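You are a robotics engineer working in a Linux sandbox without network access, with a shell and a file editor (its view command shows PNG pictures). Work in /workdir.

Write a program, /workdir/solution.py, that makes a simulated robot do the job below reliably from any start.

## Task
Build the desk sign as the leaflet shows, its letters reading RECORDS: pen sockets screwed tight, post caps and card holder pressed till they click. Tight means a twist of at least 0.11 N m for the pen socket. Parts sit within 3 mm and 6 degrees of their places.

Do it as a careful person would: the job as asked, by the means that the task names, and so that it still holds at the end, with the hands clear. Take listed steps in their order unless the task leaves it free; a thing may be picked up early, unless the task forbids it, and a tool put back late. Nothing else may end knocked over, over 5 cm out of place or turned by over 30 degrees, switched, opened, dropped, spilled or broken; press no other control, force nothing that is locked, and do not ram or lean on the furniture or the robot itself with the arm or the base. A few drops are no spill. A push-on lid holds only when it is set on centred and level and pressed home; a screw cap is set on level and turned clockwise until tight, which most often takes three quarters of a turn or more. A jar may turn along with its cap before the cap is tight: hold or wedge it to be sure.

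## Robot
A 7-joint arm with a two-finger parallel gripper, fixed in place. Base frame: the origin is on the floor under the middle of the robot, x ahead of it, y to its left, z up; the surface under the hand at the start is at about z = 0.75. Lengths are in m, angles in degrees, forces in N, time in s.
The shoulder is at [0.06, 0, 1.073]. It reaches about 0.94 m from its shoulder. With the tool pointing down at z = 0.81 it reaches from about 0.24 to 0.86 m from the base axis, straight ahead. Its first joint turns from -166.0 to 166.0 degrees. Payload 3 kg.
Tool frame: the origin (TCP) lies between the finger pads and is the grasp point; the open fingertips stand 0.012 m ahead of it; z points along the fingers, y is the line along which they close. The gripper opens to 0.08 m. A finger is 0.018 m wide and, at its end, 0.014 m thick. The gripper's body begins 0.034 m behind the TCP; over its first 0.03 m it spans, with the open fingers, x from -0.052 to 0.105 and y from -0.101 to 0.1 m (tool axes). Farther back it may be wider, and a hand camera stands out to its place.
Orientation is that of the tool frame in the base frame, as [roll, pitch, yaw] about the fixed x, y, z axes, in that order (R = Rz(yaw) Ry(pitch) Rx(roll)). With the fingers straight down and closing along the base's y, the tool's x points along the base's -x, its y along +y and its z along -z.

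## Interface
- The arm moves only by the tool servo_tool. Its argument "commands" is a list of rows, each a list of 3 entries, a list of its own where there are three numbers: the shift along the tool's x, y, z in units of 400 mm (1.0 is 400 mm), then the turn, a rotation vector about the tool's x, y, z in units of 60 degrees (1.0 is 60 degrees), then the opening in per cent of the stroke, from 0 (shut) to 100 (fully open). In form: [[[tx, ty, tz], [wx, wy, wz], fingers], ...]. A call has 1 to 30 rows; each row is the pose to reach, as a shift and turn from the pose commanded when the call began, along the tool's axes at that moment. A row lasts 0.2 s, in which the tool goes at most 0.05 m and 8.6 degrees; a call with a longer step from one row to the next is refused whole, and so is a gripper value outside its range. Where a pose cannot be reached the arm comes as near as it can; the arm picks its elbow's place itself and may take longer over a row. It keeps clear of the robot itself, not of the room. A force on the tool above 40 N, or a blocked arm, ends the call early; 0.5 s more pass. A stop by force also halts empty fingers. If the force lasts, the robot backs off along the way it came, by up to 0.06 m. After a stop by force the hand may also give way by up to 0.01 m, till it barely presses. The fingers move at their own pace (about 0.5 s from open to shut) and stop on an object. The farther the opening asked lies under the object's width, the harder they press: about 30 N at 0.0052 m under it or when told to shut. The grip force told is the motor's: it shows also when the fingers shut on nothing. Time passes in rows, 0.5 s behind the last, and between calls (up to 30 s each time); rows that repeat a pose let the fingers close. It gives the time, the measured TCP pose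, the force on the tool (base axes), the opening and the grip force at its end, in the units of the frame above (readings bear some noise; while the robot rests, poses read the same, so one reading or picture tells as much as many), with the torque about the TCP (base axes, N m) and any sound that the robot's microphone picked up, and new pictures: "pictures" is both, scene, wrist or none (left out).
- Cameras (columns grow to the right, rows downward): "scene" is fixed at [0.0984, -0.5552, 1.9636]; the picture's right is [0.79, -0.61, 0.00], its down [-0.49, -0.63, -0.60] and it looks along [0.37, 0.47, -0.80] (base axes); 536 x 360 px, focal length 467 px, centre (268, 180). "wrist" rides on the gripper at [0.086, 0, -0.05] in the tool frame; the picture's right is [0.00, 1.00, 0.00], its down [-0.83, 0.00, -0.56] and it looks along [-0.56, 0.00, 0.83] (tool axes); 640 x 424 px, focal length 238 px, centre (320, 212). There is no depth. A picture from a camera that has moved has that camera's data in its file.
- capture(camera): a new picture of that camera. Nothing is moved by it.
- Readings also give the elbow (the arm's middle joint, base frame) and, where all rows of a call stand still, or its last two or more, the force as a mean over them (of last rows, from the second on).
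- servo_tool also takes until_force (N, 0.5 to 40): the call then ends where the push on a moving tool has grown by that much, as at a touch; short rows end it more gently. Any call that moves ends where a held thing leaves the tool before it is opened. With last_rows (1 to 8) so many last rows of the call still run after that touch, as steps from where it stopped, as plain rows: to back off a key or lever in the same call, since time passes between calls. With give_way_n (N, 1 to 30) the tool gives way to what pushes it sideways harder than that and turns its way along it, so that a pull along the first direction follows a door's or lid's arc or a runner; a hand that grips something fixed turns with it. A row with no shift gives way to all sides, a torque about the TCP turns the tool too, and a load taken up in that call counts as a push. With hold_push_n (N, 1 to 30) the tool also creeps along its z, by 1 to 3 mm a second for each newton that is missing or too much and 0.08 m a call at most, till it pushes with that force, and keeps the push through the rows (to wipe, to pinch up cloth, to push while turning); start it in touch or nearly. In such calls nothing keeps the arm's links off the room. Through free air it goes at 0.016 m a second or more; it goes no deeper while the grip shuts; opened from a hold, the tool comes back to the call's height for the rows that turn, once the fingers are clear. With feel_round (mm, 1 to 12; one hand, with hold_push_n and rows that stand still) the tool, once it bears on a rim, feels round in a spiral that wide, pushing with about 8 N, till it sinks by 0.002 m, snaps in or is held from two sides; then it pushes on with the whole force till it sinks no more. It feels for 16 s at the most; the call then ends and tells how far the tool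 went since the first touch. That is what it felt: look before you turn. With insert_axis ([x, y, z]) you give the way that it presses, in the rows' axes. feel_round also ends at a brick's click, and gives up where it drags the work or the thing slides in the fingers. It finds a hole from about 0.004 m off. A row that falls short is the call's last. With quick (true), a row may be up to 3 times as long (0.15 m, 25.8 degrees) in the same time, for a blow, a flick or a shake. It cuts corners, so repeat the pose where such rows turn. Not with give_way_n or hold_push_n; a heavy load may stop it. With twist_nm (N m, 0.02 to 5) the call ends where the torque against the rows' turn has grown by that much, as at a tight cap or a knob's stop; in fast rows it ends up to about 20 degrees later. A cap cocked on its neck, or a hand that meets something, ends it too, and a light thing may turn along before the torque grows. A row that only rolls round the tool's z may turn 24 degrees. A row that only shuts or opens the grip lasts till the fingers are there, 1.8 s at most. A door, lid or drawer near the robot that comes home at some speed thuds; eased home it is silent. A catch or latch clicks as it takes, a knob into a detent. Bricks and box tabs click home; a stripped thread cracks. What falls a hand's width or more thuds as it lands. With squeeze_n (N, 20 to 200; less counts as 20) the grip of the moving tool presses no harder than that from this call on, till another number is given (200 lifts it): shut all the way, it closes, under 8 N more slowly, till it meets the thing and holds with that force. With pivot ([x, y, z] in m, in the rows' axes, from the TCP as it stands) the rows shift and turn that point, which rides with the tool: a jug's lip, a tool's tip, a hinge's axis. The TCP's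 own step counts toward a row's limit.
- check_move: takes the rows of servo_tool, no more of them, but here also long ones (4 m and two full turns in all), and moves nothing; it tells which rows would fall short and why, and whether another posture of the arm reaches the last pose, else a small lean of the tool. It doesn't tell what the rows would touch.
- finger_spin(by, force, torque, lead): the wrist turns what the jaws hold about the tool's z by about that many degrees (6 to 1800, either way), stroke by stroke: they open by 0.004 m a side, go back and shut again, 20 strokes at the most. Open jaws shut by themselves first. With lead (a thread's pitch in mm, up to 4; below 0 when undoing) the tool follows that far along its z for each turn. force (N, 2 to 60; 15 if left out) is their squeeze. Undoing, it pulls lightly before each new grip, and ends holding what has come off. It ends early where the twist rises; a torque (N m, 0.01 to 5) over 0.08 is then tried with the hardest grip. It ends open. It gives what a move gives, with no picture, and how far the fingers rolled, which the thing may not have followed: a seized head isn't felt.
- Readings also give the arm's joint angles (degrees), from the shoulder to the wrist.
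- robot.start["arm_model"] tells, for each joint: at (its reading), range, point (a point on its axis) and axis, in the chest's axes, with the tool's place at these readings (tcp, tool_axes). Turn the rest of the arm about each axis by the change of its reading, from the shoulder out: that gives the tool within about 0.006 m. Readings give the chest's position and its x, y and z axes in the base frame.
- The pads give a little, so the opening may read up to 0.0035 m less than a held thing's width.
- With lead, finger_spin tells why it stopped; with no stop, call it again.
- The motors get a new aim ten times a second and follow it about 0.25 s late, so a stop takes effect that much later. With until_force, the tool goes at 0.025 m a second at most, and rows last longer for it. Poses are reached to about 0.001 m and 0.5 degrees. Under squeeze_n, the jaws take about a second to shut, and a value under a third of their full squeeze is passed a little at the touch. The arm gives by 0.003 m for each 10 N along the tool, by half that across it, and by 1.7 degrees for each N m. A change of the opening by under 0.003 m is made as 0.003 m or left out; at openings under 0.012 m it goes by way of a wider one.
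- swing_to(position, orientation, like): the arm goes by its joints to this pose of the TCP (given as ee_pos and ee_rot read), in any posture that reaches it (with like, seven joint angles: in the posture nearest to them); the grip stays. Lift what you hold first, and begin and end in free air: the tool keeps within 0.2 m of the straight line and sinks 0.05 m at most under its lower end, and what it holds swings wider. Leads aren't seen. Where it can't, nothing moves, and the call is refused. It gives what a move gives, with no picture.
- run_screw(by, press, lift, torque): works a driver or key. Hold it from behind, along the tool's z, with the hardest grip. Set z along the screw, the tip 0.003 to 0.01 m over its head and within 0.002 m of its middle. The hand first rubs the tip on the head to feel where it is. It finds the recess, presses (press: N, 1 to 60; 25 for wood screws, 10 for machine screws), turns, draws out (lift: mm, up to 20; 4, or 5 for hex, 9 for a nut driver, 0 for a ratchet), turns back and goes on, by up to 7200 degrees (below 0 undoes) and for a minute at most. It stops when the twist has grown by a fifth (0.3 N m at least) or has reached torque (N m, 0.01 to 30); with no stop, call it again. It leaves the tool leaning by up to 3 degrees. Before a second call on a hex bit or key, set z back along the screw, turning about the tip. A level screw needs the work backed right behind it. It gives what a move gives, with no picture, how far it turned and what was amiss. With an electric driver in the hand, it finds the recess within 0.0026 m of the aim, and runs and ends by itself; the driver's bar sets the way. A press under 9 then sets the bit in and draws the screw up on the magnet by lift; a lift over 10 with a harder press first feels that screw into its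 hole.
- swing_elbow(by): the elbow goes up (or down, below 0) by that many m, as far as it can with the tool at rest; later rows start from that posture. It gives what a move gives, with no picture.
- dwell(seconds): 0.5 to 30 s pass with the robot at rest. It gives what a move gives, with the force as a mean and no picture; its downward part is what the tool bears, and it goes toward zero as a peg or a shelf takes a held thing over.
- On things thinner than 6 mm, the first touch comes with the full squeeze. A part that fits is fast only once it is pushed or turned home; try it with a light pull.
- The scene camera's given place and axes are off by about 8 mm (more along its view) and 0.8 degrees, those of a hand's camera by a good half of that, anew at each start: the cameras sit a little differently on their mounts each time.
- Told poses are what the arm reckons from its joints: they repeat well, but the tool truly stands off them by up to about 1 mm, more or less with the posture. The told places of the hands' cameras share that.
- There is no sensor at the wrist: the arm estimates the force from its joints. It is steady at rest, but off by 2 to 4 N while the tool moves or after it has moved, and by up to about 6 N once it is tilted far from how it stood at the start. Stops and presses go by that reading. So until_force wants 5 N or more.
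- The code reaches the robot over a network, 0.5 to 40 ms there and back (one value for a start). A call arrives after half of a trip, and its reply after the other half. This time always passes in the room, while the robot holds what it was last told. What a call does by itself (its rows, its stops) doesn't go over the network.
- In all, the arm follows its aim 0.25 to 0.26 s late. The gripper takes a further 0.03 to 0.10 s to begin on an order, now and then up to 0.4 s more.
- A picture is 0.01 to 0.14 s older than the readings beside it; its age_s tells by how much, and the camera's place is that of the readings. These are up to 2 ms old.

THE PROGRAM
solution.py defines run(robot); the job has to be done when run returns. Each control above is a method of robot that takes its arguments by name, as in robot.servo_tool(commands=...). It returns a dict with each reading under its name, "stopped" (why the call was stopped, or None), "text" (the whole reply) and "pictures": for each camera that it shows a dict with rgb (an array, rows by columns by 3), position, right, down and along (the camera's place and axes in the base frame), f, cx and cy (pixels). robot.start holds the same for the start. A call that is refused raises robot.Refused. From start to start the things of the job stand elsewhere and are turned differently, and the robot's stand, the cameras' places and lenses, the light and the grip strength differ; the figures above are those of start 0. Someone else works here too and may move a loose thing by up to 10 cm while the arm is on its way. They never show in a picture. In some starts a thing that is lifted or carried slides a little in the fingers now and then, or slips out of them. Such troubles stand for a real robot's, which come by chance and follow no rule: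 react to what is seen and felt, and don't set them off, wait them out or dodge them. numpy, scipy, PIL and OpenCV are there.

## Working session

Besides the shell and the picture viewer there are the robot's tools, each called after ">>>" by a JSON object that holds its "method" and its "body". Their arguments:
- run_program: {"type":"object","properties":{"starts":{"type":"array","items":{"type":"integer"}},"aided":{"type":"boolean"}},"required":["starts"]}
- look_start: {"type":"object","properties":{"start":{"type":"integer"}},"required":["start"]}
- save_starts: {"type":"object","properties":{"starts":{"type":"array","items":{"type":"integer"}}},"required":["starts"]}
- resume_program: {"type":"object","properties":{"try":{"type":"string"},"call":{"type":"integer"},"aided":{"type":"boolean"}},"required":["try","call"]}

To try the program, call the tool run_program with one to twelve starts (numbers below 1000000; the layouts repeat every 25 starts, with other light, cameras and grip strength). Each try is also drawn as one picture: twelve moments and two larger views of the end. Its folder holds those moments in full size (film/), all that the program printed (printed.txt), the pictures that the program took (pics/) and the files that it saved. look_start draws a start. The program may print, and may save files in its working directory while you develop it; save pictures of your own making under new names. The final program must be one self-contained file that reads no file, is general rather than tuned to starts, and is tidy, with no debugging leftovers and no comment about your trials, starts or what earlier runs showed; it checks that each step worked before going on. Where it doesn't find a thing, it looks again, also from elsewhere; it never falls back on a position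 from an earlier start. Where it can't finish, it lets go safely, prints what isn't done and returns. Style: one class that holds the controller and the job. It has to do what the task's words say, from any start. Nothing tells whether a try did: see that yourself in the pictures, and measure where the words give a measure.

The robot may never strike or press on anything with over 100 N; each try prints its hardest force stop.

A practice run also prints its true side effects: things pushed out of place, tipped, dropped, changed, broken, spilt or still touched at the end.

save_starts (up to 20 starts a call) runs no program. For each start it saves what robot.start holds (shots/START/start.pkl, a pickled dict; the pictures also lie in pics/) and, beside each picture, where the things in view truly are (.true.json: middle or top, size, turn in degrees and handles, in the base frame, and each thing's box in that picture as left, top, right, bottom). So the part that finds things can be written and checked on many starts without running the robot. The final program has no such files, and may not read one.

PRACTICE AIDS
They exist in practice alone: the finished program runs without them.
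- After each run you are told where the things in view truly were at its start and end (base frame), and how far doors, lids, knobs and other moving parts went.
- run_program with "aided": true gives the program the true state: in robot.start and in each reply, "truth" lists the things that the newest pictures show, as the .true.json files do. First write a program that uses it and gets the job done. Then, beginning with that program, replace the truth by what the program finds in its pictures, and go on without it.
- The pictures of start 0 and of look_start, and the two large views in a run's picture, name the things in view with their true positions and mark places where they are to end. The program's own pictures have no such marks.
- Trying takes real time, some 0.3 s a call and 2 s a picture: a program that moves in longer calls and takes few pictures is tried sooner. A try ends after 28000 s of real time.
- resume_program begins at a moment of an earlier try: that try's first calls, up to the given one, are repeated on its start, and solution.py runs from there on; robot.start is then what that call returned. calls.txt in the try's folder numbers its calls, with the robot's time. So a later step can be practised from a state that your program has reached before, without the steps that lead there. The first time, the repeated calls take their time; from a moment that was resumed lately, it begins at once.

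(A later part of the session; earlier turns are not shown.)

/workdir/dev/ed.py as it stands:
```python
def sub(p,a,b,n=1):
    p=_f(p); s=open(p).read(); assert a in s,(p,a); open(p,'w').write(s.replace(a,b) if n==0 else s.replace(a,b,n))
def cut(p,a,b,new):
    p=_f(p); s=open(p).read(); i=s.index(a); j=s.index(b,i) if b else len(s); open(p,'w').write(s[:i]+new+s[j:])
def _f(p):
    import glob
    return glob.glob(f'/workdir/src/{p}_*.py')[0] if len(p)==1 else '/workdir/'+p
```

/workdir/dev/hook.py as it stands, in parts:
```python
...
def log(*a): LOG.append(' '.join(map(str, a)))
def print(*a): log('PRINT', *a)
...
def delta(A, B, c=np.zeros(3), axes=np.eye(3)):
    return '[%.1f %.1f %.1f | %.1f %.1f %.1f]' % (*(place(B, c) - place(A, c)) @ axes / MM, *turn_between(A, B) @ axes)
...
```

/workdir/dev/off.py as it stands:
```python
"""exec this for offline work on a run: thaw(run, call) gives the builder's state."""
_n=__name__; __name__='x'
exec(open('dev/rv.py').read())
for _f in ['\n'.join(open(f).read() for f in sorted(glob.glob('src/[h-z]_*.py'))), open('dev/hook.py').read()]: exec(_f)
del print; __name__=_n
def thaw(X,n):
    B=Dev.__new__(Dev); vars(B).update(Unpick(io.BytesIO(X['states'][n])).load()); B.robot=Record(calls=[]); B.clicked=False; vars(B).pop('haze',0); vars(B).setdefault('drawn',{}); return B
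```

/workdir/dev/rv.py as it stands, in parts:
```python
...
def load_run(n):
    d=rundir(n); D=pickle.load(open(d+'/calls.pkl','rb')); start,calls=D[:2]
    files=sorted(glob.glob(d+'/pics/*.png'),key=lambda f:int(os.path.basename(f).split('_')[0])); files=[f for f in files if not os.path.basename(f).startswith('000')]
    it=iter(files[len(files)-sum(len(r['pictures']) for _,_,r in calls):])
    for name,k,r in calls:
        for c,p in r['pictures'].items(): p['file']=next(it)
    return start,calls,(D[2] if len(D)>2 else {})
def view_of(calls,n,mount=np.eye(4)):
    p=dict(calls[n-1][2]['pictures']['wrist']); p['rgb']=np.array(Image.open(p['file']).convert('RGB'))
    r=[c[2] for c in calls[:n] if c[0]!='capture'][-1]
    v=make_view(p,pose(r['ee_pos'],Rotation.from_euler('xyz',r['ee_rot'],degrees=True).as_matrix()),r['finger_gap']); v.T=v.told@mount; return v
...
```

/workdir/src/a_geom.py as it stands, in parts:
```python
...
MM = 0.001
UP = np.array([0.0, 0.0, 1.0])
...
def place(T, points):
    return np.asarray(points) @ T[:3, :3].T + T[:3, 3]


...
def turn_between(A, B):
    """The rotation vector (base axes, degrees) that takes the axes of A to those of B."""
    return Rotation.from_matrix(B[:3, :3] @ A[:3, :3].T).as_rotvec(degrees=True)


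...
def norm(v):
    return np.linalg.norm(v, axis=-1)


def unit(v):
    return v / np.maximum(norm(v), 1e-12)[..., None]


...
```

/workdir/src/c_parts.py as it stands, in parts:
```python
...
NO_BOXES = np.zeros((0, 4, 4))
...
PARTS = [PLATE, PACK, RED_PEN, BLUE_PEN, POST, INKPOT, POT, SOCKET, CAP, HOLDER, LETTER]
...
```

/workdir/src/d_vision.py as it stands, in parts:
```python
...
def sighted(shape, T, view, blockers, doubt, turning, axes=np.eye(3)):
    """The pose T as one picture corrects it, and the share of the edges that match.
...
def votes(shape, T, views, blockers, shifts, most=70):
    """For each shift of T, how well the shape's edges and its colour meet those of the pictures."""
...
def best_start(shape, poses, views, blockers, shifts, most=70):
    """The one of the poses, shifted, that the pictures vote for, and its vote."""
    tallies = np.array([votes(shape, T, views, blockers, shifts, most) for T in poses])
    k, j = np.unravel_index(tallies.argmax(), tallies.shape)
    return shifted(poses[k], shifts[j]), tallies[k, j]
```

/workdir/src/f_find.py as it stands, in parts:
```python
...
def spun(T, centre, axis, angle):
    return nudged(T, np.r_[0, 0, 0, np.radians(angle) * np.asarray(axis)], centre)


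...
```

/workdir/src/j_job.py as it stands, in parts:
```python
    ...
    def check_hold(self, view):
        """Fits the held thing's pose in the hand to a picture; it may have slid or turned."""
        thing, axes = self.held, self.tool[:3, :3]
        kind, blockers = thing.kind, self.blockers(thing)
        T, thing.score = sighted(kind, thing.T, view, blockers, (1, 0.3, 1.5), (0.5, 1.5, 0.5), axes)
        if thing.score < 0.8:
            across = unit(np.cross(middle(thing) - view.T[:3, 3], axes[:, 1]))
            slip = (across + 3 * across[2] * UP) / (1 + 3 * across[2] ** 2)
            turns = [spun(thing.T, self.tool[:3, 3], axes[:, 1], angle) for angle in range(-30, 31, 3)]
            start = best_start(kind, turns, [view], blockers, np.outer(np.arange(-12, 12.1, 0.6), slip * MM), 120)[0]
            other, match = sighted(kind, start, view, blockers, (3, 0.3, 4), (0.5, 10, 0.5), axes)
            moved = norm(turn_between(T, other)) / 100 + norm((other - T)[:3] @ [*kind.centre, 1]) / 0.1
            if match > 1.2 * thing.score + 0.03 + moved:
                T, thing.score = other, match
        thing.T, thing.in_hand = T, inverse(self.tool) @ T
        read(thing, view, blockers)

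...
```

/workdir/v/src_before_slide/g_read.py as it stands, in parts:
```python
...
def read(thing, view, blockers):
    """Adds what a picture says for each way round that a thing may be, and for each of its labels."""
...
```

View /workdir/v/a.png

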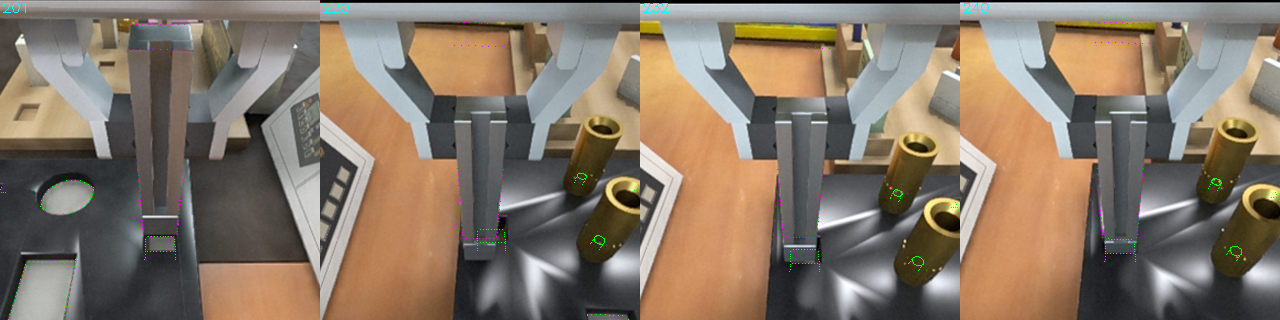

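```bash
cd /workdir; export OMP_NUM_THREADS=1; cat > /tmp/e.py <<'E'
exec(open('dev/ed.py').read())
sub('j','''            turns = [spun(thing.T, self.tool[:3, 3], axes[:, 1], angle) for angle in range(-30, 31, 3)]
            start = best_start(kind, turns, [view], blockers, np.outer(np.arange(-12, 12.1, 0.6), slip * MM), 120)[0]
''','''            shifts = np.vstack([np.outer(np.arange(-8, 8.1, 0.6), slip), np.outer(np.arange(4, 45, 0.7), -UP)]) * MM
            turns = [spun(thing.T, self.tool[:3, 3], axes[:, 1], angle) for angle in range(-30, 31, 3)]
            start = best_start(kind, turns, [view], blockers, shifts, 120)[0]
''')
E
python /tmp/e.py; cat > dev/t19.py <<'E'
# every hold check of some runs: local fit against the wide search
exec(open('dev/off.py').read())
import re
for run in sys.argv[1:]:
    start,calls,X=load_run(run); holds=[int(m) for m in re.findall(r'hold #(\d+)',open(f'runs/{run}/log.txt').read())]
    for n in holds:
        B=thaw(X,max(k for k in X['states'] if k<=n)); T,name=next((T,name) for m,name,T in X['trace'] if m==n and name!='plinth'); kind=next(k for k in PARTS if k.name==name)
        view=view_of(calls,n,B.mount); view.gains=B.gains; axes=view.tool[:3,:3]; blockers=NO_BOXES; c=place(T,kind.centre)
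        T0,s0=sighted(kind,T,view,blockers,(1,.3,1.5),(.5,1.5,.5),axes)
        across=unit(np.cross(c-view.T[:3,3],axes[:,1])); slip=(across+3*across[2]*UP)/(1+3*across[2]**2)
        shifts=np.vstack([np.outer(np.arange(-8,8.1,.6),slip),np.outer(np.arange(4,45,.7),-UP)])*MM
        turns=[spun(T,view.tool[:3,3],axes[:,1],a) for a in range(-30,31,3)]
        st,v=best_start(kind,turns,[view],blockers,shifts,120); v0=votes(kind,T0,[view],blockers,np.zeros((1,3)),120)[0]
        T1,s1=sighted(kind,st,view,blockers,(3,.3,4),(.5,10,.5),axes)
        if norm(place(T1,kind.centre)-c)>2.5*MM or norm(turn_between(T,T1))>4 or s0<.45: print(run[9:],n,name,'%.2f -> %.2f  votes %.2f -> %.2f'%(s0,s1,v0,v),delta(T,T1,kind.centre,axes))
    print(run,len(holds))
E
python dev/t19.py 025_start{25,27,28,29,30,31,33,34,36,38,40}
```

```text
25 75 pen socket 0.75 -> 0.73  votes 1.04 -> 1.08 [-0.9 -0.4 0.6 | 0.1 -27.0 -0.2]
25 94 pen socket 0.99 -> 0.91  votes 1.03 -> 1.32 [-1.3 -0.4 -1.6 | 0.5 -5.2 0.7]
25 96 pen socket 0.99 -> 1.00  votes 1.04 -> 1.31 [2.8 0.1 1.7 | -0.1 7.8 -0.1]
25 156 pen socket 0.80 -> 0.98  votes 1.34 -> 1.30 [6.0 0.1 2.4 | -0.0 13.6 -0.1]
25 193 post 0.75 -> 0.58  votes 0.35 -> 0.49 [0.5 0.5 -1.1 | -0.3 15.1 -0.1]
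25 214 post 0.78 -> 0.71  votes 0.72 -> 0.76 [-0.5 0.1 -3.5 | -0.3 3.8 -0.0]
25 307 post cap 0.65 -> 0.71  votes 0.93 -> 0.98 [-0.5 -0.3 -0.2 | 0.0 -10.4 0.1]
025_start25 13
27 103 pen socket 0.57 -> 0.50  votes 0.59 -> 1.18 [7.4 -0.3 9.5 | 0.0 28.5 0.1]
27 233 post 0.73 -> 0.36  votes 0.34 -> 0.47 [4.9 -0.4 3.1 | -0.2 7.5 0.0]
025_start27 11
28 84 pen socket 1.00 -> 1.00  votes 0.89 -> 1.21 [3.7 -0.2 2.2 | 0.1 10.2 0.1]
28 86 pen socket 1.00 -> 0.98  votes 0.99 -> 1.30 [3.1 -0.2 2.1 | 0.2 9.0 0.3]
28 127 pen socket 0.59 -> 0.58  votes 0.91 -> 1.03 [-0.5 0.4 0.3 | -0.0 -9.0 0.1]
28 143 pen socket 1.00 -> 1.00  votes 0.87 -> 1.17 [1.9 -0.2 1.0 | 0.3 4.9 0.3]
28 145 pen socket 1.00 -> 1.00  votes 1.01 -> 1.31 [1.7 -0.2 1.1 | 0.2 5.0 0.2]
28 185 post 0.58 -> 0.43  votes 0.20 -> 0.33 [2.0 -0.5 -1.7 | 0.3 13.6 0.1]
025_start28 13
29 146 pen socket 0.41 -> 0.99  votes 1.26 -> 1.34 [5.4 -0.2 -0.3 | 0.3 6.1 0.4]
29 186 post 0.65 -> 0.58  votes 0.23 -> 0.41 [-1.5 -0.4 -4.5 | -0.2 -10.2 0.2]
29 222 name plate 0.57 -> 0.58  votes 0.54 -> 0.52 [2.4 -0.4 8.0 | -0.4 5.6 0.5]
025_start29 14
30 100 pen socket 0.77 -> 0.40  votes 0.81 -> 0.70 [0.6 0.1 11.6 | -0.0 -31.7 -0.0]
30 227 post 0.62 -> 0.46  votes 0.06 -> 0.35 [3.6 -0.5 -5.1 | 0.4 12.5 -0.1]
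025_start30 14
31 90 pen socket 0.45 -> 0.57  votes 0.64 -> 0.77 [-0.1 0.0 1.3 | -0.0 -3.6 -0.0]
31 106 pen socket 0.74 -> 1.00  votes 1.07 -> 1.37 [4.7 -0.1 3.1 | 0.1 13.0 0.1]
31 205 post 0.52 -> 0.46  votes 0.10 -> 0.26 [3.1 -0.6 -3.7 | 0.7 11.8 -0.1]
31 224 post 0.87 -> 0.92  votes 0.97 -> 0.99 [0.8 -0.2 -4.5 | -0.1 3.5 0.1]
025_start31 12
33 95 pen socket 0.75 -> 0.92  votes 1.16 -> 1.30 [6.8 0.0 2.6 | 0.1 14.2 0.1]
33 201 post 0.63 -> 0.58  votes 0.19 -> 0.40 [4.0 -0.3 -5.6 | 0.3 14.3 -0.1]
33 220 post 0.62 -> 0.61  votes 0.31 -> 0.63 [1.9 0.2 -3.2 | -0.6 7.3 0.1]
33 224 post 0.70 -> 0.72  votes 0.41 -> 0.75 [1.6 0.1 -0.5 | -0.4 5.7 0.0]
33 228 post 0.72 -> 0.59  votes 0.41 -> 0.72 [2.3 0.2 1.6 | -0.2 5.9 -0.0]
33 232 post 0.76 -> 0.68  votes 0.45 -> 0.73 [2.2 0.3 -2.1 | -0.5 9.7 0.0]
33 240 post 0.74 -> 0.79  votes 0.45 -> 0.73 [1.2 0.0 -3.2 | -0.1 4.8 0.0]
33 244 post 0.57 -> 0.71  votes 0.49 -> 0.80 [2.1 0.3 -2.8 | -0.1 8.0 -0.0]
33 253 post 0.68 -> 0.73  votes 0.55 -> 0.82 [2.2 0.1 -2.7 | 0.0 7.8 -0.0]
33 263 post 0.71 -> 0.64  votes 0.41 -> 0.70 [2.0 0.1 -2.9 | 0.1 7.5 -0.1]
33 341 post 0.60 -> 0.57  votes 0.85 -> 0.85 [8.4 0.1 10.1 | -0.2 18.7 -0.1]
33 376 name plate 0.76 -> 0.42  votes 0.75 -> 0.81 [1.0 0.4 12.2 | -0.3 12.3 -0.2]
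025_start33 22
34 84 pen socket 0.39 -> 0.96  votes 1.12 -> 1.27 [5.6 -0.1 0.4 | -0.2 8.0 -0.2]
34 158 pen socket 0.78 -> 1.00  votes 1.37 -> 1.35 [6.9 -0.1 1.9 | 0.1 14.4 0.1]
34 196 post 0.74 -> 0.52  votes 0.24 -> 0.39 [-2.7 0.2 -4.4 | 0.4 -7.3 -0.1]
34 263 post 0.79 -> 0.46  votes 0.37 -> 0.42 [-5.4 -0.3 43.5 | 0.2 -14.6 0.0]
34 281 name plate 0.80 -> 0.69  votes 0.76 -> 0.77 [1.1 0.3 5.7 | -0.1 3.4 -0.2]
025_start34 16
36 189 post 0.88 -> 0.85  votes 0.59 -> 0.79 [0.0 0.0 -4.8 | 0.0 4.8 0.0]
36 210 post 0.79 -> 0.57  votes 0.48 -> 0.71 [2.7 -0.3 -2.1 | 0.1 11.9 0.0]
025_start36 11
38 122 pen socket 0.76 -> 0.99  votes 1.30 -> 1.38 [7.0 0.3 1.4 | -0.3 12.3 -0.4]
38 190 pen socket 0.75 -> 0.89  votes 0.93 -> 1.35 [3.4 0.7 -2.5 | -0.5 -0.8 -0.7]
38 228 post 0.62 -> 0.52  votes 0.31 -> 0.44 [-1.4 0.3 -4.6 | -0.2 -9.9 -0.2]
38 246 post 0.87 -> 0.88  votes 0.65 -> 0.81 [-0.8 -0.2 -3.4 | -0.0 5.1 0.1]
025_start38 13
40 129 pen socket 0.57 -> 0.63  votes 0.71 -> 0.70 [-2.1 -0.0 1.0 | 0.2 -4.9 0.7]
025_start40 3
```

```bash
cd /workdir; export OMP_NUM_THREADS=1; sed -i 's/^        st,v=best_start(kind,turns/        kind=make_shape([kind.edges],[kind.boxes],kind.hides_itself,kind.round); st,v=best_start(kind,turns/' dev/t19.py; python dev/t19.py 025_start{25,27,28,29,30,31,33,34,36,38} | grep -v "socket\|^025"
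```

```text
25 307 post cap 0.65 -> 0.68  votes 0.45 -> 0.59 [-4.2 0.3 1.8 | -0.0 -10.8 -0.0]
28 226 name plate 0.73 -> 0.76  votes 0.46 -> 0.49 [5.7 0.3 23.9 | 0.1 31.7 -0.3]
29 222 name plate 0.57 -> 0.59  votes 0.38 -> 0.38 [6.0 -0.2 13.5 | 0.3 30.4 0.2]
30 227 post 0.62 -> 0.71  votes 0.32 -> 0.44 [0.4 -0.1 -3.5 | 0.1 2.9 0.0]
31 224 post 0.87 -> 0.92  votes 0.46 -> 0.49 [0.8 -0.2 -4.5 | -0.1 3.5 0.1]
31 242 name plate 0.73 -> 0.81  votes 0.39 -> 0.47 [5.8 -0.2 9.0 | 0.2 27.9 0.0]
33 201 post 0.63 -> 0.65  votes 0.35 -> 0.42 [4.0 -0.4 -5.3 | 0.2 13.0 -0.0]
33 220 post 0.62 -> 0.54  votes 0.35 -> 0.45 [1.5 0.5 -1.1 | -0.1 7.0 -0.0]
33 224 post 0.70 -> 0.73  votes 0.42 -> 0.53 [1.8 0.1 -0.5 | -0.5 5.6 0.0]
33 228 post 0.72 -> 0.75  votes 0.44 -> 0.51 [1.5 0.1 2.0 | -0.1 6.5 0.0]
33 232 post 0.76 -> 0.78  votes 0.42 -> 0.54 [1.9 0.2 0.3 | -0.5 7.4 0.1]
33 244 post 0.57 -> 0.72  votes 0.42 -> 0.53 [1.4 0.1 1.6 | -0.2 4.3 0.0]
33 253 post 0.68 -> 0.89  votes 0.48 -> 0.54 [1.2 0.0 1.3 | -0.1 4.9 0.1]
33 263 post 0.71 -> 0.76  votes 0.45 -> 0.55 [1.3 0.1 1.2 | 0.1 4.3 -0.0]
33 376 name plate 0.76 -> 0.42  votes 0.45 -> 0.49 [1.0 0.4 12.2 | -0.3 12.3 -0.2]
34 196 post 0.74 -> 0.55  votes 0.32 -> 0.33 [2.8 -0.5 -2.8 | 0.4 10.6 0.0]
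34 263 post 0.79 -> 0.53  votes 0.40 -> 0.42 [-3.4 -0.3 -3.0 | 0.4 -8.6 0.0]
34 281 name plate 0.80 -> 0.69  votes 0.43 -> 0.46 [1.1 0.3 5.7 | -0.1 3.4 -0.2]
36 210 post 0.79 -> 0.57  votes 0.48 -> 0.49 [2.7 -0.3 -2.1 | 0.1 11.9 0.0]
36 267 post cap 0.67 -> 0.59  votes 0.48 -> 0.49 [-3.0 0.4 3.1 | -0.1 -15.4 0.1]
```

```bash
cd /workdir && ls src dev runs | head -120 && wc -l src/*.py
```

```text
dev:
ba.py
base.py
build.py
c1.py
cache_things.py
cl.py
clr.py
coarse.py
col.py
col2.py
crop.py
d2.py
d3.py
d4.py
d5.py
d6.py
d7.py
d8.py
d9.py
data.py
dims.py
ed.py
faces.py
fake.py
handview.py
hook.py
iktest.py
lg.sh
meas.py
mont.py
o2.py
o3.py
off.py
orth.py
rv.py
savestate.py
se.py
stats.py
survey_job.py
t1.py
t10.py
t11.py
t12.py
t13.py
t14.py
t15.py
t16.py
t17.py
t18.py
t19.py
t2.py
t3.py
t4.py
t5.py
t6.py
t7.py
t8.py
t9.py
tri.py
u1.py
u2.py
u3.py
u4.py
u5.py
u6.py
u7.py
u8.py
watch.py
x1.py
x2.py
x20.py
x21.py
x3.py

runs:
003_start0
004_start0
005_start0
006_start0
006_start1
006_start10
006_start11
006_start2
006_start3
006_start4
006_start5
006_start6
006_start7
006_start8
006_start9
007_start13
007_start14
007_start15
007_start16
007_start17
007_start18
007_start19
007_start20
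007_start21
007_start22
007_start23
007_start24
008_start3
009_start3
010_start3
011_start3
012_start3
013_start14
014_start14
015_start1
015_start7
016_start1
017_start1
018_start1
018_start12
018_start4
019_start12
020_start12
021_start12
    93 src/a_geom.py
   151 src/b_shapes.py
   123 src/c_parts.py
   213 src/d_vision.py
   127 src/e_arm.py
   171 src/f_find.py
   122 src/g_read.py
   170 src/g_take.py
   219 src/h_motion.py
   221 src/i_look.py
   528 src/j_job.py
  2138 total
```

```bash
cd /workdir && cat src/h_motion.py
```

```text
# ---------------------------------------------------------------- the controller and the job

TOUR = [((0, -170), (0, -230)), ((-230, -130), (-200, -230)), ((-380, -90), (-400, -200)), ((-380, 80), (-410, 0)),
        ((-380, 170), (-390, 180)), ((-280, 170), (-280, 170)), ((-260, 50), (-230, -10)), ((260, 50), (230, -10)),
        ((280, 190), (270, 180)), ((380, 190), (380, 190)), ((380, 60), (410, 0)), ((380, -90), (400, -190)),
        ((230, -110), (200, -200))]     # seen from the plinth (mm): where the camera looks, and from where


class Trouble(Exception):
    """A step did not go as it should."""


class SignBuilder:
    def __init__(self, robot):
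        self.robot = robot
        self.arm = arm_model(robot.start)
        self.opening = WIDE                 # what the fingers were last told
        self.mount = np.eye(4)              # the camera's true pose, from its told one
        self.site = None                    # where the plinth stood at first
        self.plinth, self.trays = None, []
        self.drawn = {}                     # the trays that were drawn forward, with where they stood
        self.fixtures = []                  # plinth, trays and leaflet
        self.things = []                    # the parts, as far as they are found
        self.held = None
        self.seated = {}                    # by seat, the parts that are home
        self.tried = []                     # the seats that a part was brought to
        self.fastened = set()               # the seats where a part was screwed tight or clicked
        self.lost = []                      # the parts that weren't where they seemed to be
        self.last = None                    # the part that was handled last
        self.clicked = False
        self.gains = np.ones(3)             # what makes the camera's colours true
        self.note(robot.start)

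    # ------------------------------------------------------------ moving

    def note(self, reply):
        self.reply, self.gap = reply, reply['finger_gap']
        self.joints = np.array(reply['joint angles'])
        self.clicked |= any(sound in str(reply.get('heard')) for sound in ('click', 'snap'))
        self.tool = pose(reply['ee_pos'], Rotation.from_euler('xyz', reply['ee_rot'], degrees=True).as_matrix())
        if self.held:
            self.held.T = self.tool @ self.held.in_hand

    def send(self, poses, **options):
        """One call that takes the hand through the poses; gives why it stopped early, if so."""
        steps = inverse(self.tool) @ np.array(poses)
        turns = Rotation.from_matrix(steps[:, :3, :3]).as_rotvec(degrees=True)
        rows = [[(step[:3, 3] / 0.4).tolist(), (angle / 60).tolist(), float(100 * self.opening / WIDE)]
                for step, angle in zip(steps, turns)]
        self.note(self.robot.servo_tool(commands=rows, **options))
        if self.held and self.gap < max(self.held.width - 4.5 * MM, 1 * MM):
            thing, self.held = self.held, None
            self.forget(thing)
            raise Trouble(f'the {thing.kind.name} slipped out')
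        return self.reply['stopped']

    def settle(self, goal, within, tries=2):
        """Takes up what the hand is off its goal."""
        for _ in range(tries):
            if norm((goal - self.tool)[:3, 3]) > within or norm(turn_between(self.tool, goal)) > within / (2 * MM):
                self.send([*waypoints(self.tool, goal), goal])

    def follow_path(self, path):
        for k in range(0, len(path), 22):
            some = path[k:k + 22]
            if self.send([*some, some[-1]]):
                raise Trouble(f"the arm was {self.reply['stopped']}")
            if norm((some[-1] - self.tool)[:3, 3]) > 15 * MM:
                raise Trouble('the arm fell short')

    def creep(self, goal, force=7, stride=1.5 * MM, **options):
        """Goes slowly to the goal; tells whether it met something on the way."""
        path = waypoints(self.tool, goal, stride=stride, swing=1.0)
        return any(self.send(path[k:k + 30], until_force=force, **options) for k in range(0, len(path), 30))

    def ease_off(self):
        """Takes back the push with which the hand bears down."""
        if self.reply['ft_force'][2] > 4:
            self.send([shifted(self.tool, 0.45 * MM * self.reply['ft_force'][2] * UP)] * 2)

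    def rise(self, by, stride=0.02):
        self.ease_off()
        self.follow_path(waypoints(self.tool, shifted(self.tool, by * UP), stride=stride))

    def blockers(self, *left_out):
        """The boxes of everything that stands on the desk or is in the hand."""
        things = [thing for thing in self.fixtures + self.things if thing not in left_out]
        return np.vstack([moved_boxes(self.site, SURROUNDINGS[1:]), boxes_of(*things)])

    def world(self, *left_out):
        """The boxes that the hand has to keep clear of: also under the caps, and where a lost part was."""
        eaves = [moved_boxes(thing.T, block(25, 25, -64, 0)) for thing in self.seated.values() if thing.kind is CAP]
        ghosts = [thing for kind in filter(self.missing, PARTS)
                  for thing in [thing for thing in self.lost if thing.kind is kind][-self.missing(kind):]]
        return np.vstack([moved_boxes(self.site, SURROUNDINGS[:1]), self.blockers(self.held, *left_out), boxes_of(*ghosts), *eaves])

    def haze(self, less=0):
        """The layer over the desk in which parts that aren't found may stand."""
        height = max([70] + [kind.size[2] / MM + 30 for kind in filter(self.missing, PARTS)])
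        return block(3000, 3000, 0, height - less, self.site)

    def movers(self):
        """The boxes of the hand and of what it holds, in the tool's frame."""
        load = moved_boxes(self.held.in_hand, self.held.kind.boxes) if self.held else NO_BOXES
        return np.vstack([HAND_BODY, finger_boxes(max(self.gap, self.opening)), load])

    def route(self, goal):
        """The lowest way up, across and down to the goal that is clear and within the joints' range."""
        world, movers = self.world(), self.movers()
        if norm((goal - self.tool)[:2, 3]) > 0.12:
            world = np.vstack([world, self.haze()])
        lowest = max(goal[2, 3], self.tool[2, 3])
        for height in lowest + np.array([0, 1, 2, 3, 4, 5, 6, 8, 10, 13, 16, 20]) * 0.015:
            a, b = (shifted(T, (height - T[2, 3]) * UP) for T in (self.tool, goal))
            upright = [hand(T[:3, 3], yaw_and_lean(T)[0]) for T in (a, b)]
            for long_way, stops in itertools.product((False, True), ([a, b], [a, *upright, b])):
                across = np.vstack([waypoints(p, q, long_way and 2 * k + 2 == len(stops), 0.015)
                                    for k, (p, q) in enumerate(zip(stops, stops[1:]))])
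                if clearance(moved_boxes(across, movers), world, 8 * MM).min() < 8 * MM:
                    continue
                legs = [waypoints(p, q, long_way and 2 * k == len(stops))
                        for k, (p, q) in enumerate(zip([self.tool, *stops], [*stops, goal]))
                        if not np.allclose(p, q, atol=1e-4)]
                path = np.vstack(legs or [goal[None]])
                trail, miss = follow(self.arm, [self.joints], path[:, None])
                room = joint_room(self.arm, np.vstack([self.joints, trail[:, 0]]))
                if (miss < 0.003 and room.min() >= min(2, room[0] - 0.5)
                        and arm_clearance(self.arm, trail[:, 0], self.world()).min() > 0):
                    return path
        return None

    def raise_elbow(self):
        """Brings the elbow back up where it has drifted aside."""
        upright = postures(self.arm, [self.tool])[0]
        sunk = forward(self.arm, upright)[2][0, 3, 2] - forward(self.arm, self.joints[None])[2][0, 3, 2]
        if sunk > 0.015:
            self.note(self.robot.swing_elbow(by=float(sunk)))

    def travel(self, goal, within=2 * MM):
        path = self.route(goal)
        if path is None:
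            home = self.site @ hand((0, -0.2, 0.25), 90)
            detour = self.route(home)
            if detour is not None:
                self.follow_path(detour)
            self.raise_elbow()
            path = self.route(goal)
        if path is None:
            raise Trouble('the arm has no clear way there')
        top = len(path) - 1 - path[::-1, 2, 3].round(4).argmax()
        far = norm((goal - self.tool)[:2, 3]) > 0.05 or norm(turn_between(self.tool, goal)) > 20
        if far:
            self.follow_path(path[:top + 1])
            self.raise_elbow()
            path = waypoints(self.tool, goal) if top + 1 < len(path) else []
        self.follow_path(path)
        self.settle(goal, within)

    def strains(self, tools, opening, world, others, *room):
        """What each pose of the hand costs: in the world and for the joints, then by each of the others."""
        costs = np.zeros((1 + len(others), len(tools)))
        costs[0], opening = tightness(tools, opening, world, *room), np.broadcast_to(opening, len(tools))
        free = np.flatnonzero(np.isfinite(costs[0]))
        if len(free):
            rough = (tools[free, :3] * [20, 20, 20, 100]).round().reshape(len(free), -1)
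            _, some, like = np.unique(rough + 0.0, axis=0, return_index=True, return_inverse=True)
            q, spare = postures(self.arm, tools[free[some]])
            above = follow(self.arm, q, [shifted(tools[free[some]], 0.05 * k * UP) for k in (1, 2)])[0][-1]
            spare = np.minimum(spare, joint_room(self.arm, above))
            costs[0, free] += np.where(spare > 4, 2 * np.maximum(1 - spare / 20, 0) ** 2, np.inf)[like.ravel()]
            for cost, boxes in zip(costs, [world, *others]):
                cost[free] += np.where(arm_clearance(self.arm, q, boxes) > 8 * MM, 0, np.inf)[like.ravel()]
            for cost, boxes in zip(costs[1:], others):
                cost[free] += tightness(tools[free], opening[free], boxes, *room)
        return costs

    def strain(self, tools, opening, world, *room):
        return self.strains(tools, opening, world, [], *room)[0]

    # ------------------------------------------------------------ looking

    def snap(self):
        view = make_view(self.robot.capture(camera='wrist')['pictures']['wrist'], self.tool, self.gap)
        view.T, view.gains = view.told @ self.mount, self.gains
        return view

    def look_at(self, point, eye, yaw=None, tilt=-15):
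        """A picture of the point from the eye, or from as near to it as the hand gets."""
        inward = unit((self.arm.points[0] - eye) * [1, 1, 0])
        moves = np.array([back * inward + up * UP for back in (0, 0.03, 0.06, 0.1, 0.15)
                          for up in (0, 0.025, 0.05, 0.08, 0.12)])
        now = yaw_and_lean(self.tool)[0] if yaw is None else yaw
        angles = np.array(list(itertools.product(range(-180, 180, 15), range(-30, 31, 15))))
        tools = np.tile([hand((0, 0, 0), now + a, b) for a, b in angles], (len(moves), 1, 1, 1))
        tools[..., :3, 3] = eye + moves[:, None] - (tools @ CAMERA)[..., :3, 3]
        sight = unit(np.einsum('mi,maij->maj', point - eye - moves, (tools @ CAMERA)[..., :3, :3]))
        cost = (norm(moves)[:, None] / 0.03 + (norm(sight - unit(np.array([0, -0.15, 1]))) / 0.4) ** 4
                + np.abs(angles[:, 0]) / (120 if yaw is None else 30) + np.abs(angles[:, 1] - tilt) / 30)
        world = self.world()
        cost += 5 * np.array([hidden(eye + move, point[None], world, -2 * MM) for move in moves])
        order = np.argsort(cost.ravel())[:1500]
        tools, cost = tools.reshape(-1, 4, 4)[order], cost.ravel()[order]
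        world = np.vstack([world, self.haze(40)])
        best = (np.inf, None)
        for k in range(0, len(cost), 50):
            if cost[k] < best[0]:
                total = cost[k:k + 50] + self.strain(tools[k:k + 50], WIDE, world, 20 * MM, 10 * MM)
                best = min(best, (total.min(), k + total.argmin()), key=lambda pair: pair[0])
        if best[1] is None:
            raise Trouble('the hand cannot get a look there')
        if not self.held:
            self.opening = WIDE
        self.travel(tools[best[1]], 6 * MM)
        return self.snap()

    def look_near(self, frame, point, eye, **how):
        """As look_at, with the places in mm in some frame."""
        return self.look_at(place(frame, np.array(point) * MM), place(frame, np.array(eye) * MM), **how)
```

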